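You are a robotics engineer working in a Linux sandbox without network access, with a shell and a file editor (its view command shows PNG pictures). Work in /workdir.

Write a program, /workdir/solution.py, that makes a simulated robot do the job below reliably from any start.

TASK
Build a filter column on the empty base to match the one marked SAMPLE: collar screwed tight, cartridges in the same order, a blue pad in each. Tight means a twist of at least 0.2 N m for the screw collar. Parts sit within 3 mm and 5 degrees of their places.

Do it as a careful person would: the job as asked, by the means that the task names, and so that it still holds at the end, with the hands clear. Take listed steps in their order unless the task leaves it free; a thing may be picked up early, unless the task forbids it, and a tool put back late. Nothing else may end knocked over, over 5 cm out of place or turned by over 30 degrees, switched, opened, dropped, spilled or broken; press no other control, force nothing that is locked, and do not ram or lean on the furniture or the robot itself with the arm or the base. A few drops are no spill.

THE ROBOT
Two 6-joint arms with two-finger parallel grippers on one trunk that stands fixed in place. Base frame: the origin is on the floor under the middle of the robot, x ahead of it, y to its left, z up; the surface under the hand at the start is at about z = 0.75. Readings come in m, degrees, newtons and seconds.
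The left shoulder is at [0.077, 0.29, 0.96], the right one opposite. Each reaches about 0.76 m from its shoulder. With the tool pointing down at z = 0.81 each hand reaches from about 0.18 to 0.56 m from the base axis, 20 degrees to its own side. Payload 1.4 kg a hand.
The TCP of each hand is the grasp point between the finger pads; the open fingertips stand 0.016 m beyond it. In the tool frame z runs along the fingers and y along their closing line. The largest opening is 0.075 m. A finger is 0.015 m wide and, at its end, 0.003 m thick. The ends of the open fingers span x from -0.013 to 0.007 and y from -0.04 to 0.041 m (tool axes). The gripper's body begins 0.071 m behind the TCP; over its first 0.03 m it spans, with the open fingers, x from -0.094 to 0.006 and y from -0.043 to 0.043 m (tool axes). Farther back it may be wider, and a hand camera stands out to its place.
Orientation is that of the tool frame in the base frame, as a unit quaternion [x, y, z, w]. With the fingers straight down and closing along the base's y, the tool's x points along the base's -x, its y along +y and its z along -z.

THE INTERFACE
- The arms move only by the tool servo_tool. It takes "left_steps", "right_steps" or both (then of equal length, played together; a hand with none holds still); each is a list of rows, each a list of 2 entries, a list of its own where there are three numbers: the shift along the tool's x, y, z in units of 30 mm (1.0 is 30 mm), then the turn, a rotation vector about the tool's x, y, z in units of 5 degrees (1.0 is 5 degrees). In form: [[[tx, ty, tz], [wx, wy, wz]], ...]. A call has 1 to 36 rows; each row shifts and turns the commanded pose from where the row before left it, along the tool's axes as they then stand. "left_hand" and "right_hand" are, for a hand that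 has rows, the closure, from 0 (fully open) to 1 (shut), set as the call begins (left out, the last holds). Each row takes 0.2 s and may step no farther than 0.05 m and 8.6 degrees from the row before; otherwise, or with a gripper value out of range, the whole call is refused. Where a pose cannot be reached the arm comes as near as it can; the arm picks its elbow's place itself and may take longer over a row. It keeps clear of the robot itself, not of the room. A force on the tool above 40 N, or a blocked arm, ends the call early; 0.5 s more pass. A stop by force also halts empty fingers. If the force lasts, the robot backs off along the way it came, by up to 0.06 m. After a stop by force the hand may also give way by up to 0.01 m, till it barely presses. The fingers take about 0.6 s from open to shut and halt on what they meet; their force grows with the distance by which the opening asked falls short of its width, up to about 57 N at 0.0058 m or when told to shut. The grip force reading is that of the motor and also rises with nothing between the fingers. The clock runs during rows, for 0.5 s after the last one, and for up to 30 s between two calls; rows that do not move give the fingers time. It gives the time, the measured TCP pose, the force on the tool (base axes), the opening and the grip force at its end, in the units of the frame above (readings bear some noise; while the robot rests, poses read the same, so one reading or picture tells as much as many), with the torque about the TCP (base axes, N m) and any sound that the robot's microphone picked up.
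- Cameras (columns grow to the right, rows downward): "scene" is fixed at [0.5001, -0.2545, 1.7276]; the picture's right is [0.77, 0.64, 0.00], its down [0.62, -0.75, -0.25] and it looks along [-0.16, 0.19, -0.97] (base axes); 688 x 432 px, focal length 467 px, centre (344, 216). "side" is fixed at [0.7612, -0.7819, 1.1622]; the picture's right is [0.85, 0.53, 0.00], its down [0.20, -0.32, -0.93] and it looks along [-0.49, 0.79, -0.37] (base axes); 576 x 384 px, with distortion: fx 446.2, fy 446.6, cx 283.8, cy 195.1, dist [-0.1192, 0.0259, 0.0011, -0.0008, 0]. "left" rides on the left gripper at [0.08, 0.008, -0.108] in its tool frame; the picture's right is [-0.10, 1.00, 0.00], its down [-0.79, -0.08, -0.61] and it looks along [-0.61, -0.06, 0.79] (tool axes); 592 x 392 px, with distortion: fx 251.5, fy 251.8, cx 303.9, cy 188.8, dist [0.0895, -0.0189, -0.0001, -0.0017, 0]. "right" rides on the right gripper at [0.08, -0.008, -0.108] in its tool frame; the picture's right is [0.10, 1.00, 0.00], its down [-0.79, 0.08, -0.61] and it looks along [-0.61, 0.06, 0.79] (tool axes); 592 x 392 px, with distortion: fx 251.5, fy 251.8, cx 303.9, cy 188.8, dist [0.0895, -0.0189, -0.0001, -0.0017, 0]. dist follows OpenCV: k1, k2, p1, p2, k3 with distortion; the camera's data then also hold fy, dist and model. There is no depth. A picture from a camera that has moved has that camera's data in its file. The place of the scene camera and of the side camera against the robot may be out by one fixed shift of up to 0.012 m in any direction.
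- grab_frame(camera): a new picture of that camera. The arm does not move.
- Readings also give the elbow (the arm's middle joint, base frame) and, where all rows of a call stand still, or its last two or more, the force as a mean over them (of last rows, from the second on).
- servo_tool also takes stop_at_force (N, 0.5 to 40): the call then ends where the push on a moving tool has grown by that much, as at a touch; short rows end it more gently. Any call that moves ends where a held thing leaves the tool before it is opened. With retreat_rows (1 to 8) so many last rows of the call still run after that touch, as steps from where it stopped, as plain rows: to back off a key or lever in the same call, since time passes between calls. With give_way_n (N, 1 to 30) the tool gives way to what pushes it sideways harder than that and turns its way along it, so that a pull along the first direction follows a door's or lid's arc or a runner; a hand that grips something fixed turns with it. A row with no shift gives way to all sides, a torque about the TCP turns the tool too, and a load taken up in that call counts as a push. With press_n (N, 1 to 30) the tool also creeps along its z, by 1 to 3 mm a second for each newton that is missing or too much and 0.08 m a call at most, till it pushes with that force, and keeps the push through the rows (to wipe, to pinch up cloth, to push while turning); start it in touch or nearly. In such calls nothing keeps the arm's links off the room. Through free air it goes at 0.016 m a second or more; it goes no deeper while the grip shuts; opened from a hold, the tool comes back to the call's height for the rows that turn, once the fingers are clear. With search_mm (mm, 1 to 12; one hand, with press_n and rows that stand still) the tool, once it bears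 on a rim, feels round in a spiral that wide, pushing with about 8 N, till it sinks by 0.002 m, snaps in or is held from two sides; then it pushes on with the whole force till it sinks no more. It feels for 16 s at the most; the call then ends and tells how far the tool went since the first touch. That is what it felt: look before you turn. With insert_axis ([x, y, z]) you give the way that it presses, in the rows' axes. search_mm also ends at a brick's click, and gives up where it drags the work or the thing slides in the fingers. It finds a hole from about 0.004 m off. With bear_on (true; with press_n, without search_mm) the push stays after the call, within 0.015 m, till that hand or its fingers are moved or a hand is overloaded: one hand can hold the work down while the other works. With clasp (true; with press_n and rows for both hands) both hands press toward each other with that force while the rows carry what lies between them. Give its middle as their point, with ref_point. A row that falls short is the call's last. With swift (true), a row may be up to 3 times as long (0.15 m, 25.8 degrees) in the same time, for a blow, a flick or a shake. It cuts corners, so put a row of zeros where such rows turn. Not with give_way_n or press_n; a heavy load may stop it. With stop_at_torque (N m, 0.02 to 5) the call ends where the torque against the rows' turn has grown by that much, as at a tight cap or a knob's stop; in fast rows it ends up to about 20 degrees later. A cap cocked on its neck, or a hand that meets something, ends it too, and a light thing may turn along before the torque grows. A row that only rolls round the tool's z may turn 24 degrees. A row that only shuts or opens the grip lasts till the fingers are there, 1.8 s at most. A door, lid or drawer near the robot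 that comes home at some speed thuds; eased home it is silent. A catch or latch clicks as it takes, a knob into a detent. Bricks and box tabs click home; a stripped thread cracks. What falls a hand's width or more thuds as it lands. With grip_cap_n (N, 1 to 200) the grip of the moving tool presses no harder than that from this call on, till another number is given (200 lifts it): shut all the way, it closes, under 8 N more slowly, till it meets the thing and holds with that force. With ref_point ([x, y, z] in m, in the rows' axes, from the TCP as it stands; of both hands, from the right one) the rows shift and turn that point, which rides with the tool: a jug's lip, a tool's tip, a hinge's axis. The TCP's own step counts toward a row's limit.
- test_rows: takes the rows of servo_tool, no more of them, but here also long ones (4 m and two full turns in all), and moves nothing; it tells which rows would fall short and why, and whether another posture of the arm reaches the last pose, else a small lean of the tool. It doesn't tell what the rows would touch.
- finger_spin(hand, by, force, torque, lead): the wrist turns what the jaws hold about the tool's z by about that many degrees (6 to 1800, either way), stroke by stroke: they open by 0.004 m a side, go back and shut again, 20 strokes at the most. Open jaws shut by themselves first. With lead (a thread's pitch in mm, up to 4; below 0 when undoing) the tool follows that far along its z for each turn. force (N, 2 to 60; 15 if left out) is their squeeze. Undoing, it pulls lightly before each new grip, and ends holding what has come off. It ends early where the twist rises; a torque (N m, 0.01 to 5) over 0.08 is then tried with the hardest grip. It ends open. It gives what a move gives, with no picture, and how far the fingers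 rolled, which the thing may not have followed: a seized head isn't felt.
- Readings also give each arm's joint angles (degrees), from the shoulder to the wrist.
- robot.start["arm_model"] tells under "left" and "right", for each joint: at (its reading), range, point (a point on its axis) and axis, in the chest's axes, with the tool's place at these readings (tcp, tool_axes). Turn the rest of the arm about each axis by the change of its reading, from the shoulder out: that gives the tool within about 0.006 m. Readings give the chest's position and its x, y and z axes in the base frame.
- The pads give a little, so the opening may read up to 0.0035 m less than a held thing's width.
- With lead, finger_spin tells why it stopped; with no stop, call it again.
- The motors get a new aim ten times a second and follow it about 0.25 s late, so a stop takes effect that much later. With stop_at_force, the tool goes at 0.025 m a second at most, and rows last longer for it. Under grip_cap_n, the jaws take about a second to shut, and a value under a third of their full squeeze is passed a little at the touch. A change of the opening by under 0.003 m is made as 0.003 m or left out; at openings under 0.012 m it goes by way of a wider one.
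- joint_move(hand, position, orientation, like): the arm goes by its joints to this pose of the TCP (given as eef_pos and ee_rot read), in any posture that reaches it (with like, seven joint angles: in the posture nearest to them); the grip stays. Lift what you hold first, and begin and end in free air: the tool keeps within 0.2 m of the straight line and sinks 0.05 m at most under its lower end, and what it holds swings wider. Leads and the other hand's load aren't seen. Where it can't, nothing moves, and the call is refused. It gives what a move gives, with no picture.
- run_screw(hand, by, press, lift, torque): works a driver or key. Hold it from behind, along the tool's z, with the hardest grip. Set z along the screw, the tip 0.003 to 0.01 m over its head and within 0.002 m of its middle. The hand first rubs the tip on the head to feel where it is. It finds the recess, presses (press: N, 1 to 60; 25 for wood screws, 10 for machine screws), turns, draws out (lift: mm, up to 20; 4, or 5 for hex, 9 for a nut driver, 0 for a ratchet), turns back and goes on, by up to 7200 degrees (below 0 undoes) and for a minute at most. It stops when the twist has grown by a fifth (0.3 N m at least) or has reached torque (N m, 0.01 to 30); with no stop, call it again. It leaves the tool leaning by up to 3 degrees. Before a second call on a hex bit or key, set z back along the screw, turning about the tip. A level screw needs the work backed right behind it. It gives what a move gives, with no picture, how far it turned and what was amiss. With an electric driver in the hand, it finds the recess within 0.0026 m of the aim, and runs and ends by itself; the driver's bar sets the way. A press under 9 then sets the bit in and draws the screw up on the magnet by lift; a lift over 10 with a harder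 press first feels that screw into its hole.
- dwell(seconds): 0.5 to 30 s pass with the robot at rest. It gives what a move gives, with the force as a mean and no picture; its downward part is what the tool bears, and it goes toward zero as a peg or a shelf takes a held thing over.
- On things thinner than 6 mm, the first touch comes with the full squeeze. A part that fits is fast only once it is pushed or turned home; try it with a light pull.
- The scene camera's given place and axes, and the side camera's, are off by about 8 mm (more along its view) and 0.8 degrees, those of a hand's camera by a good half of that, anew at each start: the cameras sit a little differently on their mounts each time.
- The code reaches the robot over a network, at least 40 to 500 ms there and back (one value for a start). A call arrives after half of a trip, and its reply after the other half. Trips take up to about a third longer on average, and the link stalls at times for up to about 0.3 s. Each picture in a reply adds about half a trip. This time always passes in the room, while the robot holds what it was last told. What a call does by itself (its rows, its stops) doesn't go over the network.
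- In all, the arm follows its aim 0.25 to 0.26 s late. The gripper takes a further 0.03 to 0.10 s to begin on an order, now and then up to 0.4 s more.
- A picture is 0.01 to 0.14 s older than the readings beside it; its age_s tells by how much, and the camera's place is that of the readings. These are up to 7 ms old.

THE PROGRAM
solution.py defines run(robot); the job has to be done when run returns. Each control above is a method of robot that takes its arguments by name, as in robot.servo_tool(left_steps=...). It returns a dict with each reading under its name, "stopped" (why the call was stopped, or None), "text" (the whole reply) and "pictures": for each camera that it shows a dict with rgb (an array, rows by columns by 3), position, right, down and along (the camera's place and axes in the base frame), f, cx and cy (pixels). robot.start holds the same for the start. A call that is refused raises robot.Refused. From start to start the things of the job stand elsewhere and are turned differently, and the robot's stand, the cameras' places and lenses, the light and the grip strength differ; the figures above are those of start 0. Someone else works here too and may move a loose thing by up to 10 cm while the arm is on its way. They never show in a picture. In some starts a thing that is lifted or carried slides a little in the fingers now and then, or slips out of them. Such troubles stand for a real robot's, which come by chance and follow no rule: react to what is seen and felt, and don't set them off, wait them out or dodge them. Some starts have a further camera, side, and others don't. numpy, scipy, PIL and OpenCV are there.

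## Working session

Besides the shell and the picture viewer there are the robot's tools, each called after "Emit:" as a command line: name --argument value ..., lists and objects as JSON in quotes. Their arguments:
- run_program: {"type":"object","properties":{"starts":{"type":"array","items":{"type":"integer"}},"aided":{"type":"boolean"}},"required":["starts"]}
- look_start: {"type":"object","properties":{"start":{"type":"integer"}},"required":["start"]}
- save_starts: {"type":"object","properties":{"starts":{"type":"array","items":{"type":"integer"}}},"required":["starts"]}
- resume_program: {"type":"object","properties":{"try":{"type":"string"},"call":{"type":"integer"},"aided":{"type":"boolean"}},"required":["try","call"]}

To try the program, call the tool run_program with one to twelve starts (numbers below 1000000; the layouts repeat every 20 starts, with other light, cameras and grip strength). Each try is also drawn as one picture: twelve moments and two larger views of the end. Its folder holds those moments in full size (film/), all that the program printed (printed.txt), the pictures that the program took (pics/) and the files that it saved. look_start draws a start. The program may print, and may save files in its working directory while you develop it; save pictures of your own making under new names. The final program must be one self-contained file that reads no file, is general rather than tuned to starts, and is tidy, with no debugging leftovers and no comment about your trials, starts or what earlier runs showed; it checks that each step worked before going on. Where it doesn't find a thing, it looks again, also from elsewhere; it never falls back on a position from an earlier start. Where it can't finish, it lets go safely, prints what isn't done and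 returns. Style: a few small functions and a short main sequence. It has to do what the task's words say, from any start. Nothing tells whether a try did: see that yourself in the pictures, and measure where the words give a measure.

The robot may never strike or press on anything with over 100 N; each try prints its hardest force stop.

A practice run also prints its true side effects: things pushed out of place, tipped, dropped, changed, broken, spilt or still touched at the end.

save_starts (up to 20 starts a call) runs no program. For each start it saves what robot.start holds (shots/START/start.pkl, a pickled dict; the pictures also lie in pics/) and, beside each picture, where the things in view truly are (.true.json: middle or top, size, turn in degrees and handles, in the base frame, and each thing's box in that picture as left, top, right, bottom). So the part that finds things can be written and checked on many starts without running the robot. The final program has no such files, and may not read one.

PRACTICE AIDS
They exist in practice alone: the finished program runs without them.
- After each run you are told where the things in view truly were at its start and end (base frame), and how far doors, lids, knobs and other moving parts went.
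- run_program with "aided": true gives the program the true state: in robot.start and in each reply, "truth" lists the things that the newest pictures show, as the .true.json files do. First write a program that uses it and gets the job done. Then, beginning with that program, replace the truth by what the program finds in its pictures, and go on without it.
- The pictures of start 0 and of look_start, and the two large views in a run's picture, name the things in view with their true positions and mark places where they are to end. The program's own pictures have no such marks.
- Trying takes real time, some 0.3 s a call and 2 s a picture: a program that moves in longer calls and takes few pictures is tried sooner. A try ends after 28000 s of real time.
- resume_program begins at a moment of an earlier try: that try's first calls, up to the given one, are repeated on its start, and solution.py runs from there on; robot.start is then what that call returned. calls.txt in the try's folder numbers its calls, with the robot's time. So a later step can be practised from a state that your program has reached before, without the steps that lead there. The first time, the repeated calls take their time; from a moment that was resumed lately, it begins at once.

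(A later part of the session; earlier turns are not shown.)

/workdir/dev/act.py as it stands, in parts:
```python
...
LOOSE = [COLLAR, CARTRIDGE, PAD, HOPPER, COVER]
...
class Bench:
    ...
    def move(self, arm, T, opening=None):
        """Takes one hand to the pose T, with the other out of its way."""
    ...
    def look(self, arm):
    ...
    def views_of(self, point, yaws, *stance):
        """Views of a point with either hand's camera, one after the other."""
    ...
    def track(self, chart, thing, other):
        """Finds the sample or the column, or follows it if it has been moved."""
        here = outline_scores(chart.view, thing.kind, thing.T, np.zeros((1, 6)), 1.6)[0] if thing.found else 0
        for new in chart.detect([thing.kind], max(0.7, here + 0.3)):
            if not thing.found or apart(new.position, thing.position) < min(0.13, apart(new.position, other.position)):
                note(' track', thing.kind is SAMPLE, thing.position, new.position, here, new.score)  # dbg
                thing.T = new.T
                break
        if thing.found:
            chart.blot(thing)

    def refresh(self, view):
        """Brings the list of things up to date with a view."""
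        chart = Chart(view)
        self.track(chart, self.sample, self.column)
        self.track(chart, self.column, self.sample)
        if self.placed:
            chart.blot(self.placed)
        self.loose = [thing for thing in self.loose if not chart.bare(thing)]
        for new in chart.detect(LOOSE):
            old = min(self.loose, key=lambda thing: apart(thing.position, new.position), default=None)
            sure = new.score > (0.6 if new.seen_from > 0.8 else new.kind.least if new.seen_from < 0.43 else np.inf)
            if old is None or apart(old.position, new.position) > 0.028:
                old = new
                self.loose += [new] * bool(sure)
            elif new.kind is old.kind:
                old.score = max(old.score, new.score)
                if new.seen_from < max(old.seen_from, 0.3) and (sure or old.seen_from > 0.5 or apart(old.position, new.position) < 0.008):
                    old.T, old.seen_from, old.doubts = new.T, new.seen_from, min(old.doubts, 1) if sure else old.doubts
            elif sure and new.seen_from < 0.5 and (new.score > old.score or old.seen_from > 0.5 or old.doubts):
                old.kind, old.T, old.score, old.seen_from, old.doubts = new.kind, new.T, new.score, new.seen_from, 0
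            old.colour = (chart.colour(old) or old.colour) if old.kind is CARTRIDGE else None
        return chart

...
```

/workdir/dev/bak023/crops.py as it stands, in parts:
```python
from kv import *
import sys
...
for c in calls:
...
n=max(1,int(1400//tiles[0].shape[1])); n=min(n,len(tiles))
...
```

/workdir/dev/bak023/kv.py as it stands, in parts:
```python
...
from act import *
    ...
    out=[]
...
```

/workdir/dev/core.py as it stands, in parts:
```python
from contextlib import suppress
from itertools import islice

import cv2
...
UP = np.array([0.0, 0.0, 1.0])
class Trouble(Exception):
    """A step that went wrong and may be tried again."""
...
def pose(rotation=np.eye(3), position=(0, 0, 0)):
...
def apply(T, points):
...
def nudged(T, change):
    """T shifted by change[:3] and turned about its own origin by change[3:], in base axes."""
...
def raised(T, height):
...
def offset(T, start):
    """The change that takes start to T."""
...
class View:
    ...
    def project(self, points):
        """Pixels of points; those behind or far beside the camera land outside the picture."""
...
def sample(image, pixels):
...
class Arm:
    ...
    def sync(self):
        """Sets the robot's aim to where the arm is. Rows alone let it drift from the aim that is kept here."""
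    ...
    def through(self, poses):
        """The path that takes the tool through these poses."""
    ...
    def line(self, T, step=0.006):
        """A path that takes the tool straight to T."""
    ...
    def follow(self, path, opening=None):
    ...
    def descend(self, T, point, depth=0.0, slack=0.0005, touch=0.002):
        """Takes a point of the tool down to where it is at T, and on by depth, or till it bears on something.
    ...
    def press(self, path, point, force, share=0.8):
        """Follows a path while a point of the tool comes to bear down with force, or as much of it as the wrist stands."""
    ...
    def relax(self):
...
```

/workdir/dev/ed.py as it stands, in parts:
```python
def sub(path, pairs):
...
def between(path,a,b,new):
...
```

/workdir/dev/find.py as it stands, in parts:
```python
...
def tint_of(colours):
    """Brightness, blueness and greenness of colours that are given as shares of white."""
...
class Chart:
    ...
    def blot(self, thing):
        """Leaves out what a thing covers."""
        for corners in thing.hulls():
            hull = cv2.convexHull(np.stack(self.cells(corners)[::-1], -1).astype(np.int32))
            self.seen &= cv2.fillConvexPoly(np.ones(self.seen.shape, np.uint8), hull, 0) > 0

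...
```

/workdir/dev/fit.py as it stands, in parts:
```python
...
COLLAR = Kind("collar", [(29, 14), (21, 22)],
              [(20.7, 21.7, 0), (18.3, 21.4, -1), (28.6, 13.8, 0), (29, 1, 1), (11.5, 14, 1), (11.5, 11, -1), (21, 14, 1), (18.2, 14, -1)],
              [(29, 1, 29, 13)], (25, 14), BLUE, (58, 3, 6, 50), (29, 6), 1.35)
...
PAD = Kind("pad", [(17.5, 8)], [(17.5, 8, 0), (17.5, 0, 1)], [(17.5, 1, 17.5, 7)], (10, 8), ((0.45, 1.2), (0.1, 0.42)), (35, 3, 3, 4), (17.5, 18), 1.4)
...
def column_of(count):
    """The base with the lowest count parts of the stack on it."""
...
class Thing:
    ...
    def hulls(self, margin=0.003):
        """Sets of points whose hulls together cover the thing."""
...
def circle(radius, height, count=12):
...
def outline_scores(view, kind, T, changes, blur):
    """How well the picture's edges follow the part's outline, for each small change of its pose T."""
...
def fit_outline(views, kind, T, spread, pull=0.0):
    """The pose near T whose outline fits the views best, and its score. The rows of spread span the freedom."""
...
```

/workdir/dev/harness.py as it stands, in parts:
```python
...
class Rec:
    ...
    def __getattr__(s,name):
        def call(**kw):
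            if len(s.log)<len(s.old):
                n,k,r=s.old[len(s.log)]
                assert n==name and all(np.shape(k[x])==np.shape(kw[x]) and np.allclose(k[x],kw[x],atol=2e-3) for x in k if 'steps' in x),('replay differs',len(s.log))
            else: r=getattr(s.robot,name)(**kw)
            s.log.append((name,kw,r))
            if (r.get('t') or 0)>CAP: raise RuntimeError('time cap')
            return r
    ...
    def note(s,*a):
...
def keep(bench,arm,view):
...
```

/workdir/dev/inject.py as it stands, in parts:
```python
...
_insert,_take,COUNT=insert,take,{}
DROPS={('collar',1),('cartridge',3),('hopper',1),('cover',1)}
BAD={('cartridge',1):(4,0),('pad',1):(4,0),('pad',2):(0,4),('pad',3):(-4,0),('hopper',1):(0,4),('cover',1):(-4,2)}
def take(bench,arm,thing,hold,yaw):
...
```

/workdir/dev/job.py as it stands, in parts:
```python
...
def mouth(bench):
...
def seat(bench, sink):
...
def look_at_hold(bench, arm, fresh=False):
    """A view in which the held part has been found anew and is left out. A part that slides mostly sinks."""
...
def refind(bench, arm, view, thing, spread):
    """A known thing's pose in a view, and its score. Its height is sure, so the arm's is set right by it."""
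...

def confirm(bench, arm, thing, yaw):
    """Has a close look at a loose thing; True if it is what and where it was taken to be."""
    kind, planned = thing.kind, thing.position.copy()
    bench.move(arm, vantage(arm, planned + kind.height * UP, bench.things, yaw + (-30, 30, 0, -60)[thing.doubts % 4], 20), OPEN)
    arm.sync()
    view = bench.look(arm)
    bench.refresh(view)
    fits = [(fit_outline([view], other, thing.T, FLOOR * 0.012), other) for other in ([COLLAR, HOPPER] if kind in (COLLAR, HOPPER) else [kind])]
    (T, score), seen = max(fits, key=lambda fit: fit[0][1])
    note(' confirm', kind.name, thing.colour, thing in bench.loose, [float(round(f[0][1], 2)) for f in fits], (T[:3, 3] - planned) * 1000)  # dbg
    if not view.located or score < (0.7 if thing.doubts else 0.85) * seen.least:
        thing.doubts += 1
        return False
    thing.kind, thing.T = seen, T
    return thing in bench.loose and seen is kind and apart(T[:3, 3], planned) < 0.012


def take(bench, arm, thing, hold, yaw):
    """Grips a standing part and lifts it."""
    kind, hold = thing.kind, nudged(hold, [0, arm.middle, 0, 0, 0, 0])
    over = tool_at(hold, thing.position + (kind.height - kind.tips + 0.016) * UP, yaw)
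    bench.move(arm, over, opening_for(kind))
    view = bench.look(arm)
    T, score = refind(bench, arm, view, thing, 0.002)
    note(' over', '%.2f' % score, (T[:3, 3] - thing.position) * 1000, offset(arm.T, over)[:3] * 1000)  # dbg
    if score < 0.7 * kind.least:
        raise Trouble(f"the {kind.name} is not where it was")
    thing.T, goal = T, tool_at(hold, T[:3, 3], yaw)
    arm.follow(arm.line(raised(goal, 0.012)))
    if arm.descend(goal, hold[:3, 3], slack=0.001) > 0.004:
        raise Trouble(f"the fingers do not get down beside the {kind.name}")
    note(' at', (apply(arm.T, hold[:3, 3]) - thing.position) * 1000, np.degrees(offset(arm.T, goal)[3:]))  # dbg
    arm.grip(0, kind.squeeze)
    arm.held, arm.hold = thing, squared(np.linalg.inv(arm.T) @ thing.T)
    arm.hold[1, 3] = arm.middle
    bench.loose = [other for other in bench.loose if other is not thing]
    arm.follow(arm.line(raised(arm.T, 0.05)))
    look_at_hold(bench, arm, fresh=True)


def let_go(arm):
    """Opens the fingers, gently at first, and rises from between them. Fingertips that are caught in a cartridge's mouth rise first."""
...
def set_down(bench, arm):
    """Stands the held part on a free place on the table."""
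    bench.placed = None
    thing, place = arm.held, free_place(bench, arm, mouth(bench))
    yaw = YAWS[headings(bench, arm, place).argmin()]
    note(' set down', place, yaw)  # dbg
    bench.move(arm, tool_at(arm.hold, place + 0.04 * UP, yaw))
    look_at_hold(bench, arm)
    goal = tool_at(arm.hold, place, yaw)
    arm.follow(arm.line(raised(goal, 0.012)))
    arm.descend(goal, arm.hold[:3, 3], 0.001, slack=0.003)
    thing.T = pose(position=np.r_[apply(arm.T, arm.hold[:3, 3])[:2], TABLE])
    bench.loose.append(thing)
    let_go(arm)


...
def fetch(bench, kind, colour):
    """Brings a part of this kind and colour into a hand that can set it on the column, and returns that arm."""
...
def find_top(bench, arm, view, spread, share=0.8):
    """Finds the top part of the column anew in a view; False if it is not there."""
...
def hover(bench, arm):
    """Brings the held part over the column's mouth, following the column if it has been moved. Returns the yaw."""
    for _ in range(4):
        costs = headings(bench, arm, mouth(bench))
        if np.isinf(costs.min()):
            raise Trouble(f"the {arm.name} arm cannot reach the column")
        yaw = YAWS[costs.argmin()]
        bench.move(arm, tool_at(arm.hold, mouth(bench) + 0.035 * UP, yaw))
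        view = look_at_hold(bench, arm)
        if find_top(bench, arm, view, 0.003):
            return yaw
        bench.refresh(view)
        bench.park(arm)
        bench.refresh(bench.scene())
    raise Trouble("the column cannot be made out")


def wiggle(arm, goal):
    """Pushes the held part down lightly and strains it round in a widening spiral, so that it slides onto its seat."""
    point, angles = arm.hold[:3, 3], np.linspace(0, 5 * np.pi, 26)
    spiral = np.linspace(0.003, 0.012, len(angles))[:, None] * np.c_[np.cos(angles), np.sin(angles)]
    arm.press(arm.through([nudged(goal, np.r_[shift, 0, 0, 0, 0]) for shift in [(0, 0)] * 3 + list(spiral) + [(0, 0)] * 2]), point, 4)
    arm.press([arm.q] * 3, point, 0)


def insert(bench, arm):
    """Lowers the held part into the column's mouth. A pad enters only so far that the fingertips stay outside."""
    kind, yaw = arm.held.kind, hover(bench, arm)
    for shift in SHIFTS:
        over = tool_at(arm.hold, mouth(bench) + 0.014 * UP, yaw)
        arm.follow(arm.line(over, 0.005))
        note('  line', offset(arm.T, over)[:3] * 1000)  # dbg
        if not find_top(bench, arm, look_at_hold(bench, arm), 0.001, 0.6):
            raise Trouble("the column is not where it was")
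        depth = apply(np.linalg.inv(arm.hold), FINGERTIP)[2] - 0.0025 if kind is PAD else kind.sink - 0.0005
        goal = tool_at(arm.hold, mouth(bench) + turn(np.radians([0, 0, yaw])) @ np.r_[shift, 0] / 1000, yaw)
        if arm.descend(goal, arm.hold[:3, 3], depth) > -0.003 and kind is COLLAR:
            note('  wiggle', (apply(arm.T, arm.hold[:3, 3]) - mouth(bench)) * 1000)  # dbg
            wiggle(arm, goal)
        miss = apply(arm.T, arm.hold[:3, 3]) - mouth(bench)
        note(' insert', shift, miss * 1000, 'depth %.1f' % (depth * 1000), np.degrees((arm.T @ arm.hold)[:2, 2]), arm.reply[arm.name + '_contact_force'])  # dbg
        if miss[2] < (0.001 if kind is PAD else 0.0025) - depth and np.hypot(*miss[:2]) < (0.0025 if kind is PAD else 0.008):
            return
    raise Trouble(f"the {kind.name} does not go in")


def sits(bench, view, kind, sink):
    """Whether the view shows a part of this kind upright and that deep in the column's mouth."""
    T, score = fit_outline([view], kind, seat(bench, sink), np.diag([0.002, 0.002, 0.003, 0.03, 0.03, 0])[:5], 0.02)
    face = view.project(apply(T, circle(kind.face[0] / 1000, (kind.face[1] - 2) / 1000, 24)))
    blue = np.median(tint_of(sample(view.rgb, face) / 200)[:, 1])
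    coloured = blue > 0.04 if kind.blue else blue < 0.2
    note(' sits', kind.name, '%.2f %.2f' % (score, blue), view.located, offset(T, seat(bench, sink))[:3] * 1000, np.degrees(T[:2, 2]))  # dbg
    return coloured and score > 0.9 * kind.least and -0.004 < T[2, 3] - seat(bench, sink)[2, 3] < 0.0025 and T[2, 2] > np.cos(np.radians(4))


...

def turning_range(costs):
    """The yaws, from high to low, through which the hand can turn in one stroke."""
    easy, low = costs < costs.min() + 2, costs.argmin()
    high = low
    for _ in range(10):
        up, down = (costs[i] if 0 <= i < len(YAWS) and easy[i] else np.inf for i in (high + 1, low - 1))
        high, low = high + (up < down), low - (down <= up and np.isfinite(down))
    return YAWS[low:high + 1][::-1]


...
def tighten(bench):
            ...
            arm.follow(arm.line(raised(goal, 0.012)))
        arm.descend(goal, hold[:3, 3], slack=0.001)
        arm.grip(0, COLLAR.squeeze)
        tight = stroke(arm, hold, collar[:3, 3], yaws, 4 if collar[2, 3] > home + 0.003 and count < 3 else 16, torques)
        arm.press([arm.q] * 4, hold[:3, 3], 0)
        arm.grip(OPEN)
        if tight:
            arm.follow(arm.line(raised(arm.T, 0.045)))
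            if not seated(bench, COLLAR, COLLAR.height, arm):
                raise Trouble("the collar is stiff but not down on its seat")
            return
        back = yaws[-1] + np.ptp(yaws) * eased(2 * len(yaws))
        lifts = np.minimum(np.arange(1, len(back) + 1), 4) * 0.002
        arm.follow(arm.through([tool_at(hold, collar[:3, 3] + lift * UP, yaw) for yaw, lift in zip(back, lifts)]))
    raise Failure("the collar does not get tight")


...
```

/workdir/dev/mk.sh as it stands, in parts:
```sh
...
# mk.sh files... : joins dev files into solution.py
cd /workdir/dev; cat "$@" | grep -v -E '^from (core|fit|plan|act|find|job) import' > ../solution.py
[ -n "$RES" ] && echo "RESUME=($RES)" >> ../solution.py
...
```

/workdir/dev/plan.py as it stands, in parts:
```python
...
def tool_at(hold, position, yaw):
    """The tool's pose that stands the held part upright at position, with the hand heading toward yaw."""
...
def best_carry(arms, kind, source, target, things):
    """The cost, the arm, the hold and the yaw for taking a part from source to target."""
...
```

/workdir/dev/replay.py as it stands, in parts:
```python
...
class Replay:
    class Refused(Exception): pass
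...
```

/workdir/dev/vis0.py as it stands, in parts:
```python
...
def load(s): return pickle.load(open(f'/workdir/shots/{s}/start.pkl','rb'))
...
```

View /tmp/a.png

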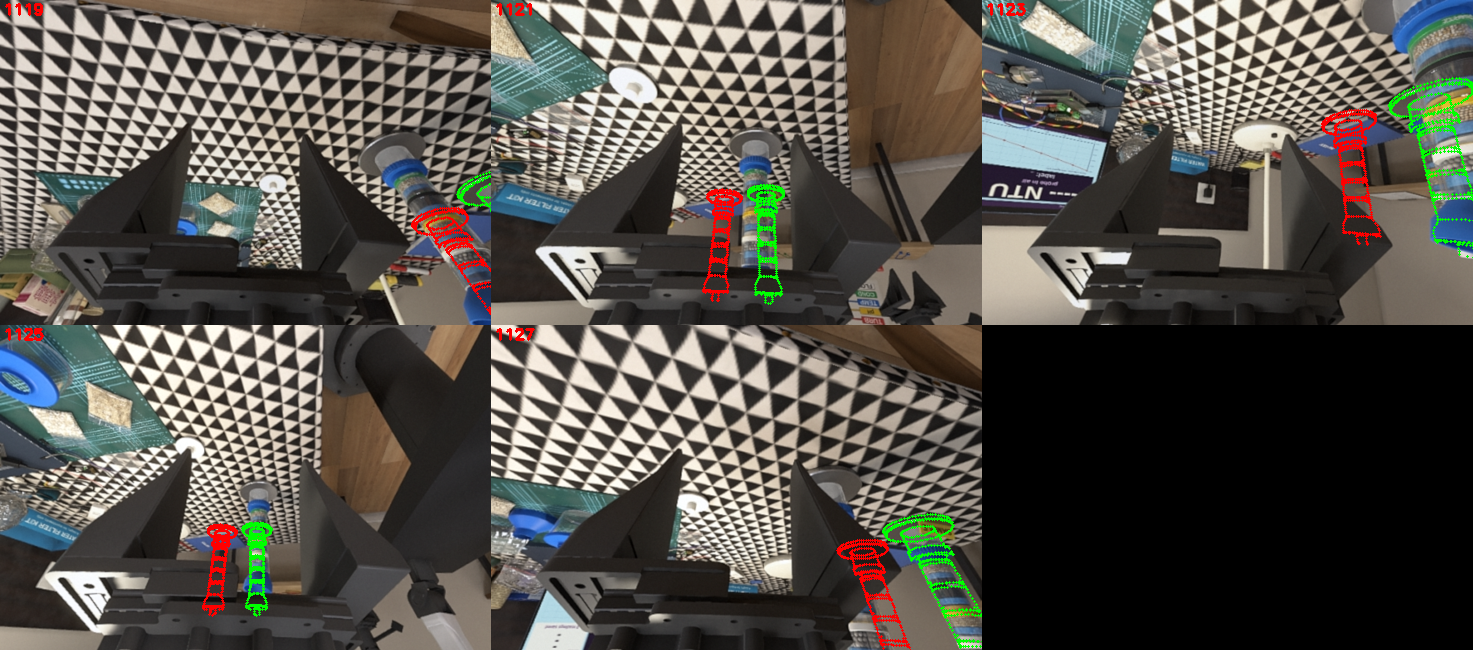

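```bash
cd /workdir/dev; mkdir -p bak029; cp core.py fit.py find.py plan.py act.py job.py bak029/; head -20 core.py; cat > /tmp/e.py <<'E'
import sys; sys.path.insert(0,'/workdir/dev')
from ed import *
sub('find.py',[("            self.seen &= cv2.fillConvexPoly(np.ones(self.seen.shape, np.uint8), hull, 0) > 0","            self.seen = self.seen & (cv2.fillConvexPoly(np.ones(self.seen.shape, np.uint8), hull, 0) > 0)")])
sub('act.py',[('''        here = outline_scores(chart.view, thing.kind, thing.T, np.zeros((1, 6)), 1.6)[0] if thing.found else 0
''','''        here = outline_scores(chart.view, thing.kind, thing.T, np.zeros((1, 6)), 1.6)[0] if thing.found else 0
        chart = copy(chart)
        chart.blot(other)
'''),('''                break
        if thing.found:
            chart.blot(thing)
''','''                break
'''),('''        if self.placed:
            chart.blot(self.placed)
''','''        for thing in filter(None, (self.sample, self.column, self.placed)):
            chart.blot(thing)
''')])
sub('find.py',[("        for corners in thing.hulls():\n","        for corners in thing.hulls() if thing.found else []:\n")])
sub('core.py',[("from contextlib import suppress\n","from contextlib import suppress\nfrom copy import copy\n")])
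sub('job.py',[('''def confirm(bench''','''def find_askew(view, kind, T):
    """The pose and the score of a part that may have caught on the column's rim."""
    for share in (1, 0.5):
        T, score = fit_outline([view], kind, T, share * np.diag([0.003, 0.003, 0.002, 0.08, 0.08, 0])[:5], 0.02)
    note('   askew', '%.2f' % score, np.degrees(T[:2, 2]))  # dbg
    return T, score


def confirm(bench'''),
('''    T, score = refind(bench, arm, view, thing, 0.002)
''','''    T, score = find_askew(view, kind, thing.T) if thing is bench.placed else refind(bench, arm, view, thing, 0.002)
'''),
('''    thing.T, goal = T, tool_at(hold, T[:3, 3], yaw)
''','''    thing.T, goal = T, tool_at(hold, T[:3, 3] + (T[:3, 2] - UP) * (kind.tips + kind.overlap), yaw)
'''),
('''    bench.loose = [other for other in bench.loose if other is not thing]
''','''    bench.loose, bench.placed = [other for other in bench.loose if other is not thing], None
'''),
('''    bench.placed = None
    thing, place = arm.held, free_place''','''    bench.placed = None
    thing, place = arm.held, free_place'''),
('''        view = look_at_hold(bench, arm)
        if find_top(bench, arm, view, 0.003):''','''        arm.sync()
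        view = look_at_hold(bench, arm)
        if find_top(bench, arm, view, 0.003):'''),
('''        note('  line', offset(arm.T, over)[:3] * 1000)  # dbg
''','''        note('  line', offset(arm.T, over)[:3] * 1000)  # dbg
''')])
between('job.py','def sits(','def turning_range','''def blueness(view, points):
    return tint_of(sample(view.rgb, view.project(points)) / 200)[:, 1]


def sits(bench, view, kind, sink):
    """Whether the view shows a part of this kind upright and that deep in the column's mouth."""
    T, score = fit_outline([view], kind, seat(bench, sink), np.diag([0.002, 0.002, 0.003, 0.03, 0.03, 0])[:5], 0.02)
    blue = np.median(blueness(view, apply(T, circle(kind.face[0] / 1000, (kind.face[1] - 2) / 1000, 24))))
    coloured = blue > 0.04 if kind.blue else blue < 0.2
    note(' sits', kind.name, '%.2f %.2f' % (score, blue), view.located, offset(T, seat(bench, sink))[:3] * 1000, np.degrees(T[:2, 2]))  # dbg
    return coloured and score > 0.9 * kind.least and -0.004 < T[2, 3] - seat(bench, sink)[2, 3] < 0.0025 and T[2, 2] > np.cos(np.radians(4))


def views_of_mouth(bench):
    return islice(bench.views_of(mouth(bench), (0, -40, 40), 25, (0.15, 0.19)), 3)


def seated(bench, arm, kind, sink):
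    """Whether a part sits in its place, as seen from where the arm is or else from other places."""
    return sits(bench, bench.look(arm), kind, sink) or any(sits(bench, view, kind, sink) for view in views_of_mouth(bench))


def caught(bench, views):
    """Whether the views show the part that was last let go in or on the column's mouth, however it lies."""
    thing = bench.placed
    if thing.kind is PAD:
        filling = apply(seat(bench, PAD.sink), np.vstack([circle(radius, 0, 16) for radius in (0.005, 0.01, 0.014)]))
        note('   blue', [(blueness(view, filling) > 0.08).mean() for view in views])  # dbg
        return np.mean([blueness(view, filling) > 0.08 for view in views]) > 0.15
    thing.T, score = max((find_askew(view, thing.kind, seat(bench, thing.kind.sink / 2)) for view in views), key=lambda fit: fit[1])
    return score > 0.9 * thing.kind.least


def take_back(bench):
    """Takes a part that has caught on the column's rim off again, and returns that arm."""
    thing = bench.placed
    _, arm, hold, yaw = best_carry(bench.arms, thing.kind, thing.position, thing.position, [bench.sample] + bench.loose)
    take(bench, arm, thing, hold, yaw)
    return arm


def flatten(bench):
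    """Topples a pad that stands up in the cartridge and pushes it down with the fingertips. Returns that arm."""
    _, arm, hold, yaw = best_carry(bench.arms, PAD, mouth(bench), mouth(bench), [bench.sample] + bench.loose)
    bench.move(arm, tool_at(hold, mouth(bench) + 0.035 * UP, yaw), 0.012)
    arm.sync()
    if not find_top(bench, arm, bench.look(arm), 0.003, 0.6):
        raise Trouble("the column is not where it was")
    goal = tool_at(hold, mouth(bench), yaw)
    arm.follow(arm.line(raised(goal, 0.004), 0.003))
    arm.follow(arm.through(spiral(raised(goal, 0.004), 0.016)))
    arm.descend(goal, hold[:3, 3], 0.012, 0.0015, 0.006)
    arm.relax()
    arm.follow(arm.line(raised(arm.T, 0.05)))
    return arm


def add(bench, kind, colour=None):
    """Sets a part on the column, or a pad into it. What an earlier try left there is kept or set right."""
    views = list(views_of_mouth(bench)) if bench.placed else []
    if not any(sits(bench, view, kind, kind.sink) for view in views):
        if not (views and caught(bench, views)):
            bench.placed = None
        if bench.placed and kind is PAD:
            arm = flatten(bench)
        else:
            arm = take_back(bench) if bench.placed else fetch(bench, kind, colour)
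            insert(bench, arm)
            bench.placed, arm.held.T = arm.held, seat(bench, kind.sink)
            let_go(arm)
        if not seated(bench, arm, kind, kind.sink):
            raise Trouble(f"the {kind.name} does not sit in its place")
    bench.placed = None
    if kind is not PAD:
        bench.level += 1
        bench.column.kind = column_of(bench.level)


''')
between('job.py','def wiggle(','def insert(','''def spiral(T, radius):
    """Poses that lead from T round a level spiral out to that radius, and back."""
    angles = np.linspace(0, 5 * np.pi, 26)
    shifts = np.linspace(radius / 4, radius, len(angles))[:, None] * np.c_[np.cos(angles), np.sin(angles)]
    return [T] * 3 + [nudged(T, np.r_[shift, 0, 0, 0, 0]) for shift in shifts] + [T] * 2


def wiggle(arm, goal):
    """Pushes the held part down lightly and strains it round in a widening spiral, so that it slides onto its seat."""
    arm.press(arm.through(spiral(goal, 0.012)), arm.hold[:3, 3], 4)
    arm.press([arm.q] * 3, arm.hold[:3, 3], 0)


''')
sub('job.py',[("seated(bench, COLLAR, COLLAR.height, arm)","seated(bench, arm, COLLAR, COLLAR.height)")])
sub('harness.py',[("                n,k,r=s.old[len(s.log)]\n","                n,k,r=s.old[len(s.log)]\n                if name=='joint_move' and n!=name: raise s.Refused('replay')\n")])
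E
python3 /tmp/e.py; cat ed.py; grep -n 'def turning_range\|def insert\|def sits' job.py; RES="'029_start65',451" ./mk.sh core.py fit.py find.py plan.py act.py harness.py job.py inject.py; python3 names.py
```

```text
from contextlib import suppress
from itertools import islice

import cv2
import numpy as np
from scipy.spatial import cKDTree
from scipy.spatial.transform import Rotation

TABLE = 0.75
HANDS = ("right", "left")
UP = np.array([0.0, 0.0, 1.0])


class Trouble(Exception):
    """A step that went wrong and may be tried again."""


class Failure(Exception):
    """A step that cannot be done."""

def sub(path, pairs):
    s=open(path).read()
    for a,b in pairs:
        assert s.count(a)==1,(path,a,s.count(a))
        s=s.replace(a,b)
    open(path,'w').write(s)
def between(path,a,b,new):
    s=open(path).read(); i=s.index(a); j=s.index(b,i) if b else len(s); open(path,'w').write(s[:i]+new+s[j:])
262:def insert(bench, arm):
287:def sits(bench, view, kind, sink):
361:def turning_range(costs):Traceback (most recent call last):
  File "/workdir/dev/names.py", line 3, in <module>
    t=ast.parse(open(sys.argv[1]).read()); d=set(dir(builtins))|{'note'}
                     ~~~~~~~~^^^
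IndexError: list index out of range
```

```bash
cd /workdir/dev; python3 names.py ../solution.py; sed 's/^        view = look_at_hold(bench, arm)$/        arm.sync()\n&/' bak029/job.py > job_t.py; diff job_t.py bak029/job.py; echo 'CAP=1010' > cap.py; RES="'029_start65',450" ./mk.sh bak029/core.py bak029/fit.py bak029/find.py bak029/plan.py bak029/act.py harness.py job_t.py inject.py cap.py; python3 - <<'E'
import pickle
L=pickle.load(open('/workdir/runs/029_start65/log.pkl','rb'))
for i in range(447,454): print(i,L[i][0],L[i][2].get('t'))
E
```

```text
undefined set() unused ['run']
231d230
<         arm.sync()
447 servo_tool 881.8
448 servo_tool 884.6
449 grab_frame None
450 servo_tool 890.0
451 grab_frame None
452 servo_tool 892.5
453 grab_frame None
```

Emit:
resume_program --try "029_start65" --call 450

```text
start 65: the program ran to its end; ended at 1011 s after 80 calls; force stops 0; side effects: col carbon is still touched; picture: runs/030_start65/film.png
truly, at the start (base frame, m): column base middle [0.484, -0.029, 0.778], turned 66.0 degrees; quartz cartridge middle [0.417, -0.22, 0.772], turned -121.0 degrees; strainer pad middle [0.449, 0.127, 0.754], turned 142.0 degrees; carbon cartridge middle [0.396, -0.15, 0.772], turned 175.0 degrees; strainer pad middle [0.366, 0.13, 0.754], turned 121.0 degrees; porcelain cartridge middle [0.479, -0.326, 0.772], turned 33.0 degrees; strainer pad middle [0.57, 0.104, 0.754], turned -117.0 degrees; granite cartridge middle [0.507, -0.182, 0.772], turned -142.0 degrees; strainer pad middle [0.435, 0.266, 0.754], turned -38.0 degrees; filling hopper middle [0.36, -0.029, 0.769], turned 89.0 degrees; dust cover middle [0.587, -0.224, 0.762], turned 107.0 degrees; screw collar middle [0.366, 0.047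, 0.761], turned -86.0 degrees; sample column middle [0.545, 0.205, 0.88], turned -90.0 degrees
truly, at the end (base frame, m): column base middle [0.484, -0.03, 0.778], turned 65.0 degrees; quartz cartridge middle [0.483, -0.03, 0.832], turned -51.0 degrees; strainer pad middle [0.449, 0.127, 0.754], turned 142.0 degrees; carbon cartridge middle [0.487, -0.028, 0.891], turned -176.0 degrees; strainer pad middle [0.483, -0.03, 0.853], turned 117.0 degrees; porcelain cartridge middle [0.479, -0.326, 0.772], turned 33.0 degrees; strainer pad middle [0.57, 0.104, 0.754], turned -117.0 degrees; granite cartridge middle [0.507, -0.182, 0.772], turned -142.0 degrees; strainer pad middle [0.435, 0.266, 0.754], turned -38.0 degrees; filling hopper middle [0.36, -0.029, 0.769], turned 89.0 degrees; dust cover middle [0.587, -0.224, 0.762], turned 107.0 degrees; screw collar middle [0.484, -0.03, 0.807], turned 66.0 degrees; sample column middle [0.545, 0.205, 0.88], turned -90.0 degrees; lamp button middle [0.795, 0.085, 0.776], slid to -0.0 (shut 0.0, open 0.003); small bag middle [0.75, -0.217, 0.753], turned -94.0 degrees; one-pin jumper connector middle [0.791, -0.148, 0.751], turned 103.0 degrees
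truly, parts that move: lamp button slides from 0 (shut) to 3 (open) mm: -0 at the start, -0 to -0 on the way, -0 at the end
Mishap: INJECTED drop collar.
Mishap: the pad does not sit in its place.
FAILED RuntimeError('time cap')
```

```bash
cd /workdir/dev; grep ' sits pad' ../runs/029_start65/notes.txt | head -12; python3 crops.py 029_start65 $(grep ' sits pad' ../runs/029_start65/notes.txt | head -12 | sed 's/\[\([0-9]*\)\].*/\1/' | paste -sd,),451,453 200,400,20,220 1.4; cat t_sits.py
```

```text
[356]  sits pad 1.23 0.01 True [-3.4  -0.16 -1.46] [ 0.43 -0.67]
[358]  sits pad 1.14 0.10 True [-3.01  1.07 -6.66] [0.46 0.01]
[362]  sits pad 1.16 0.21 True [-0.47 -4.63 -1.43] [ 0.56 -0.56]
[366]  sits pad 1.00 -0.02 True [-1.56  3.5  -7.21] [-0.45 -0.  ]
[402]  sits pad 1.09 -0.05 True [0.21 2.04 5.07] [-0.21 -0.85]
[406]  sits pad 1.14 0.19 True [-2.35 -5.63 -6.3 ] [ 1.5  -0.25]
[410]  sits pad 0.90 -0.02 True [-4.83  2.1  -8.3 ] [-1.1   0.51]
[433]  sits pad 1.25 0.23 True [ 0.8   1.04 10.3 ] [1.4  0.76]
[435]  sits pad 1.28 0.23 True [ 1.83 -1.11  2.23] [3.09 2.11]
[834]  sits pad 1.75 0.21 True [ 1.39 -0.02 -0.93] [ 1.32 -2.28]
[905]  sits pad 1.52 0.21 True [ 0.95  0.06 -1.47] [ 1.72 -0.26]
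[979]  sits pad 1.98 0.21 True [ 0.05 -1.49 -0.92] [ 1.33 -1.09]
from kv import *
import re,sys
KS={k.name:k for k in LOOSE}
def seatfit(v,kind,seat):
    T,s=fit_outline([v],kind,seat,np.diag([0.002,0.002,0.003,0.03,0.03,0])[:5],0.02); return T,s
res={}
for run in sys.argv[1:]:
    K={k['call']:k for k in views(run)}
    for l in open(f'/workdir/runs/{run}/notes.txt'):
        m=re.match(r'\[(\d+)\]\s+sits (\w+)',l)
        if not m: continue
        k=K[int(m[1])]; kind=KS[m[2]]; lv=k['level']; col=k['column']; v=k['v']
        if kind is COLLAR and lv: continue
        mouth=col+column_of(lv).height*UP
        T,s=seatfit(v,kind,pose(position=mouth-kind.sink*UP)); res.setdefault((kind.name,'there'),[]).append(s/kind.least)
        nxt={'collar':[CARTRIDGE],'cartridge':[PAD],'pad':[CARTRIDGE if lv<5 else HOPPER],'hopper':[COVER],'cover':[]}[kind.name]
        mouth=col+column_of(lv+(kind is not PAD)).height*UP
        for n in nxt:
            T,s=seatfit(v,n,pose(position=mouth-n.sink*UP)); res.setdefault((n.name,'absent'),[]).append(s/n.least)
for k in sorted(res): print(k,np.sort(res[k]).round(2)[[0,1,len(res[k])//2,-2,-1]],len(res[k]))
```

View /tmp/a.png

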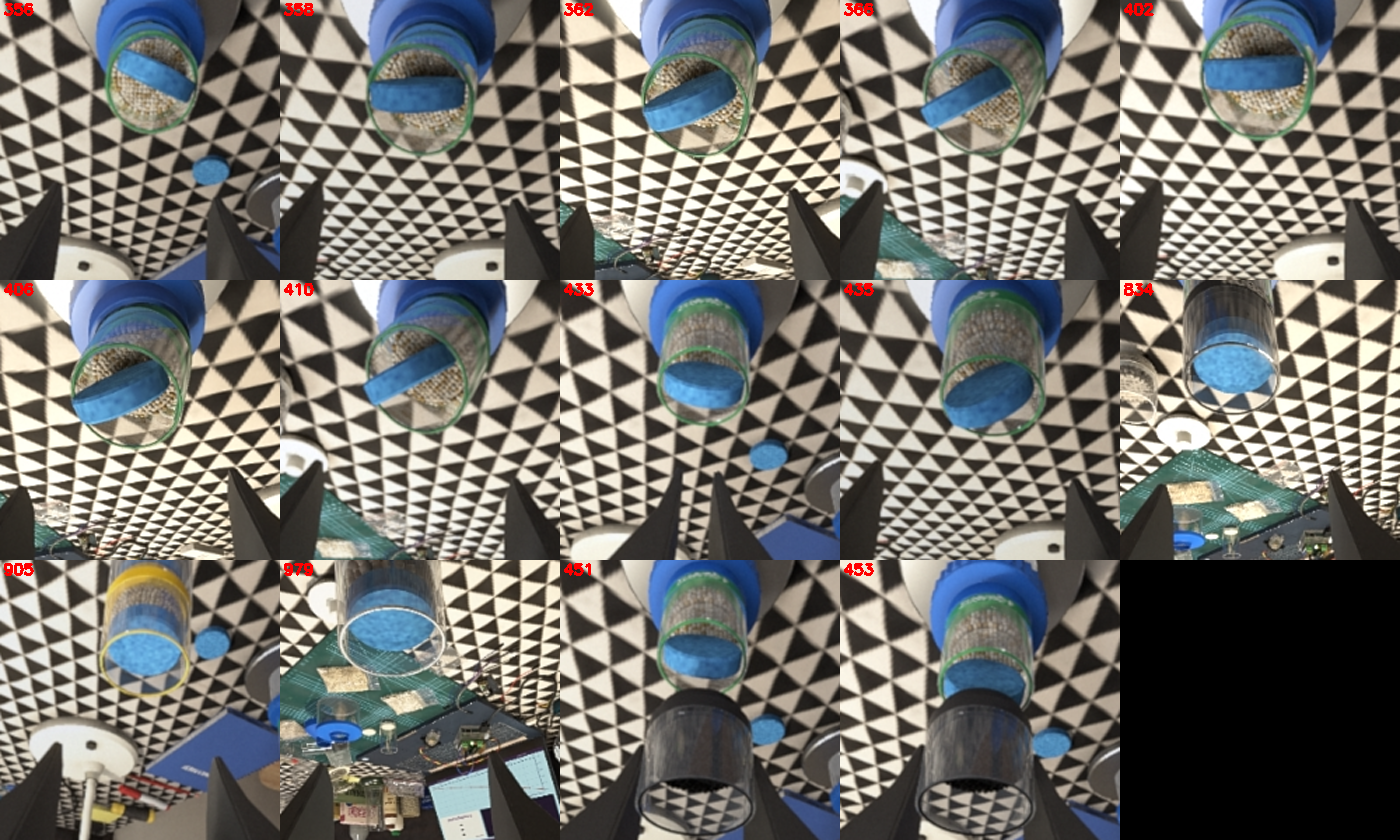

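```bash
cd /workdir/dev; rm job_t.py; cat > t_pad.py <<'E'
from kv import *
import re,sys,glob,os
np.set_printoptions(precision=2,suppress=True,linewidth=200)
def blueness(view, points): return tint_of(sample(view.rgb, view.project(points)) / 200)[:, 1]
good=[];empty=[]
for p in sorted(glob.glob('/workdir/runs/02[4-9]_start*')):
    run=os.path.basename(p)
    if not os.path.exists(p+'/keep.pkl'): continue
    K={k['call']:k for k in views(run)}
    for l in open(p+'/notes.txt'):
        m=re.match(r'\[(\d+)\]\s+sits (pad|cartridge) (\S+)',l)
        if not m or int(m[1]) not in K: continue
        k=K[int(m[1])]; lv=k['level']+(m[2]!='pad'); v=k['v']
        S=pose(position=k['column']+(column_of(lv).height-PAD.sink)*UP)
        fill=apply(S,np.vstack([circle(r,0,16) for r in (.005,.01,.014)]))
        if m[2]!='pad': empty.append((blueness(v,fill)>.08).mean()); continue
        T,s=fit_outline([v],PAD,S,np.diag([0.002,0.002,0.003,0.03,0.03,0])[:5],0.02)
        ring=apply(T,np.vstack([circle(.0145,z,24) for z in (0.001,.007)]))
        b=blueness(v,ring); mid=np.median(blueness(v,apply(T,circle(.005,.006))))
        row=(s,mid,np.percentile(b,10),(b>.08).mean(),(b>.5*mid).mean(),(blueness(v,fill)>.08).mean(),(T-S)[2,3]*1000)
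        if run.startswith('029'): print(run,m[1],np.array(row))
        else: good.append(row+(run,m[1]))
G=np.array([g[:7] for g in good]); print(len(G)); print(np.percentile(G,[0,2,5,50,100],axis=0))
for i in np.argsort(G[:,3])[:6]: print(good[i][7:],G[i])
print('empty',np.sort(empty)[-8:],len(empty))
E
python3 t_pad.py
```

```text
029_start139 334 [ 1.09  0.26 -0.09  0.31  0.25  0.58 -1.56]
029_start139 336 [ 1.12  0.24 -0.1   0.4   0.29  0.6  -1.31]
029_start139 340 [ 0.52  0.2  -0.09  0.12  0.12  0.25  0.4 ]
029_start139 344 [ 0.73  0.19 -0.1   0.35  0.35  0.62  1.76]
029_start139 375 [ 1.15  0.25 -0.08  0.33  0.31  0.58 -4.31]
029_start139 379 [ 0.6  -0.06 -0.09  0.35  0.42  0.35  7.65]
029_start139 383 [ 0.8   0.2  -0.1   0.35  0.35  0.48 -2.36]
029_start139 398 [ 0.88  0.22 -0.09  0.33  0.31  0.6  -4.71]
029_start139 400 [ 1.2   0.24 -0.09  0.29  0.29  0.62 -1.57]
029_start139 404 [ 0.55 -0.06 -0.09  0.33  0.42  0.29  6.14]
029_start139 408 [ 0.87  0.21 -0.1   0.56  0.56  0.6   1.06]
029_start139 480 [1.21 0.22 0.21 1.   1.   1.   8.47]
029_start139 482 [ 1.22  0.26  0.1   0.92  0.88  1.   -3.19]
029_start139 486 [0.78 0.21 0.12 0.9  0.9  0.67 6.1 ]
029_start139 490 [1.35 0.21 0.2  1.   1.   0.9  6.6 ]
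029_start139 521 [1.18 0.25 0.22 1.   1.   1.   5.12]
029_start139 525 [0.81 0.22 0.1  0.9  0.9  0.67 3.87]
029_start139 529 [1.04 0.21 0.19 1.   1.   0.79 2.41]
029_start139 549 [1.57 0.21 0.2  1.   1.   1.   8.42]
029_start139 551 [1.16 0.26 0.22 1.   1.   0.98 4.08]
029_start139 555 [0.95 0.21 0.08 0.9  0.85 0.52 7.63]
029_start139 559 [1.27 0.21 0.19 1.   1.   0.79 6.17]
029_start139 923 [ 2.07  0.22  0.19  1.    1.    0.67 15.15]
029_start139 925 [1.17 0.23 0.07 0.88 0.81 0.65 7.43]
029_start139 929 [ 1.91  0.21  0.19  1.    1.    0.46 15.88]
029_start139 933 [1.1  0.2  0.04 0.85 0.85 0.62 6.65]
029_start65 356 [ 1.23  0.25 -0.08  0.33  0.27  0.58 -1.46]
029_start65 358 [ 1.14  0.06 -0.05  0.75  0.85  0.65 -6.66]
029_start65 362 [ 1.16  0.22 -0.08  0.54  0.5   0.54 -1.43]
029_start65 366 [ 1.    0.12 -0.08  0.35  0.4   0.46 -7.21]
029_start65 402 [ 1.09 -0.04 -0.09  0.33  0.4   0.6   5.07]
029_start65 406 [ 1.14  0.18 -0.07  0.54  0.52  0.69 -6.3 ]
029_start65 410 [ 0.9   0.14 -0.08  0.38  0.4   0.44 -8.3 ]
029_start65 433 [ 1.25  0.24 -0.06  0.69  0.6   0.52 10.3 ]
029_start65 435 [ 1.28  0.23 -0.05  0.6   0.58  0.5   2.23]
029_start65 834 [ 1.75  0.22  0.03  0.81  0.75  0.88 -0.93]
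029_start65 905 [ 1.52  0.23  0.07  0.88  0.79  0.81 -1.47]
029_start65 979 [ 1.98  0.22  0.06  0.75  0.71  0.81 -0.92]
029_start72 400 [ 1.73  0.19  0.09  0.94  0.88  0.9  -0.86]
029_start72 471 [1.76 0.17 0.08 0.88 0.88 0.96 0.3 ]
029_start72 588 [ 1.63  0.15  0.07  0.88  0.88  0.85 -1.01]
029_start72 697 [ 1.68  0.14  0.1   0.94  0.94  0.85 -0.36]
97
[[ 0.33 -0.18 -0.4   0.    0.21  0.   -6.78]
 [ 0.36 -0.13 -0.38  0.17  0.23  0.08 -3.57]
 [ 0.37 -0.09 -0.36  0.19  0.4   0.17 -3.35]
 [ 1.56  0.18  0.07  0.88  0.79  0.88 -1.1 ]
 [ 1.98  0.25  0.13  1.    1.    1.    3.85]]
('024_start67', '423') [ 0.44 -0.18 -0.37  0.    0.21  0.02 -6.78]
('024_start45', '454') [ 0.6   0.01 -0.02  0.17  0.46  0.35  1.81]
('024_start45', '589') [ 0.62  0.   -0.02  0.17  0.48  0.38  0.34]
('024_start45', '410') [ 0.59  0.01 -0.02  0.17  0.46  0.35  0.79]
('024_start45', '543') [ 0.62  0.   -0.02  0.19  0.48  0.35  1.38]
('024_start45', '612') [ 0.63  0.   -0.02  0.19  0.52  0.38 -2.91]
empty [0.02 0.02 0.04 0.04 0.04 0.04 0.04 0.06] 75
```

```bash
cd /workdir/dev; cat > t_pad2.py <<'E'
from kv import *
import re,sys,glob,os
np.set_printoptions(precision=2,suppress=True,linewidth=200)
KS={k.name:k for k in LOOSE}
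def blueness(view, points): return tint_of(sample(view.rgb, view.project(points)) / 200)[:, 1]
R={}
for p in sorted(glob.glob('/workdir/runs/02[6-9]_start*')):
    run=os.path.basename(p)
    if not os.path.exists(p+'/keep.pkl'): continue
    K={k['call']:k for k in views(run)}
    for l in open(p+'/notes.txt'):
        m=re.match(r'\[(\d+)\]\s+sits (\w+) (\S+)',l)
        if not m or int(m[1]) not in K: continue
        k=K[int(m[1])]; lv=k['level']; v=k['v']; kind=KS[m[2]]
        sink=kind.height if kind is COLLAR and lv else kind.sink
        S=pose(position=k['column']+(column_of(lv).height-sink)*UP)
        T,s=fit_outline([v],kind,S,np.diag([0.002,0.002,0.003,0.03,0.03,0])[:5],0.02)
        b=blueness(v,apply(T,circle(max(kind.face[0],13)/1000,(kind.face[1]-2)/1000,24)))
        bad=kind is PAD and (run=='029_start139' and int(m[1])<410 or run=='029_start65' and int(m[1])<500)
        if run=='029_start139' and int(m[1])>410: continue
        R.setdefault((kind.name,bad),[]).append((s/kind.least,np.percentile(b,20),np.median(b)))
for k in R: a=np.array(R[k]); print(k,len(a)); print(np.sort(a,0)[[0,1,len(a)//2,-2,-1]].T)
E
python3 t_pad2.py
```

```text
('collar', False) 32
[[1.31 1.31 1.49 1.8  1.83]
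 [0.27 0.27 0.33 0.35 0.35]
 [0.31 0.31 0.38 0.4  0.4 ]]
('cartridge', False) 57
[[ 0.99  1.08  1.56  2.29  2.33]
 [-0.14 -0.14 -0.07 -0.02 -0.02]
 [-0.13 -0.13 -0.06 -0.01 -0.01]]
('pad', False) 54
[[0.97 1.01 1.19 1.41 1.41]
 [0.11 0.12 0.15 0.2  0.2 ]
 [0.15 0.15 0.19 0.24 0.24]]
('hopper', False) 25
[[0.33 0.34 1.09 1.24 1.33]
 [0.22 0.22 0.34 0.39 0.39]
 [0.26 0.26 0.38 0.45 0.46]]
('cover', False) 11
[[ 1.56  1.7   1.89  2.18  2.33]
 [-0.06 -0.05 -0.02 -0.01 -0.01]
 [-0.04 -0.02 -0.01  0.    0.  ]]
('pad', True) 20
[[ 0.37  0.39  0.78  0.89  0.92]
 [-0.1  -0.09 -0.08  0.04  0.06]
 [-0.07 -0.05 -0.03  0.22  0.23]]
```

```bash
cd /workdir/dev; cat > /tmp/e.py <<'E'
import sys; sys.path.insert(0,'/workdir/dev')
from ed import *
sub('job.py',[('''        arm.sync()
        view = look_at_hold(bench, arm)
        if find_top(bench, arm, view, 0.003):''','''        view = look_at_hold(bench, arm)
        if find_top(bench, arm, view, 0.003):'''),
('''0.012)
    arm.sync()
    if not find_top''','''0.012)
    if not find_top'''),
('''    blue = np.median(blueness(view, apply(T, circle(kind.face[0] / 1000, (kind.face[1] - 2) / 1000, 24))))
    coloured = blue > 0.04 if kind.blue else blue < 0.2
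''','''    blue = np.percentile(blueness(view, apply(T, circle(max(kind.face[0], 13) / 1000, (kind.face[1] - 2) / 1000, 24))), 20)
    coloured = blue > 0.07 if kind.blue else blue < 0.15
''')])
sub('inject.py',[("DROPS={('collar',1),('cartridge',3),('hopper',1),('cover',1)}","DROPS={('cover',1)}"),
("BAD={('cartridge',1):(4,0),('pad',1):(4,0),('pad',2):(0,4),('pad',3):(-4,0),","BAD={('cartridge',2):(5,3),('pad',1):(4,0),('pad',3):(4,1),")])
E
python3 /tmp/e.py; ./mk.sh core.py fit.py find.py plan.py act.py harness.py job.py inject.py; python3 names.py ../solution.py
```

```text
undefined set() unused ['run']
```

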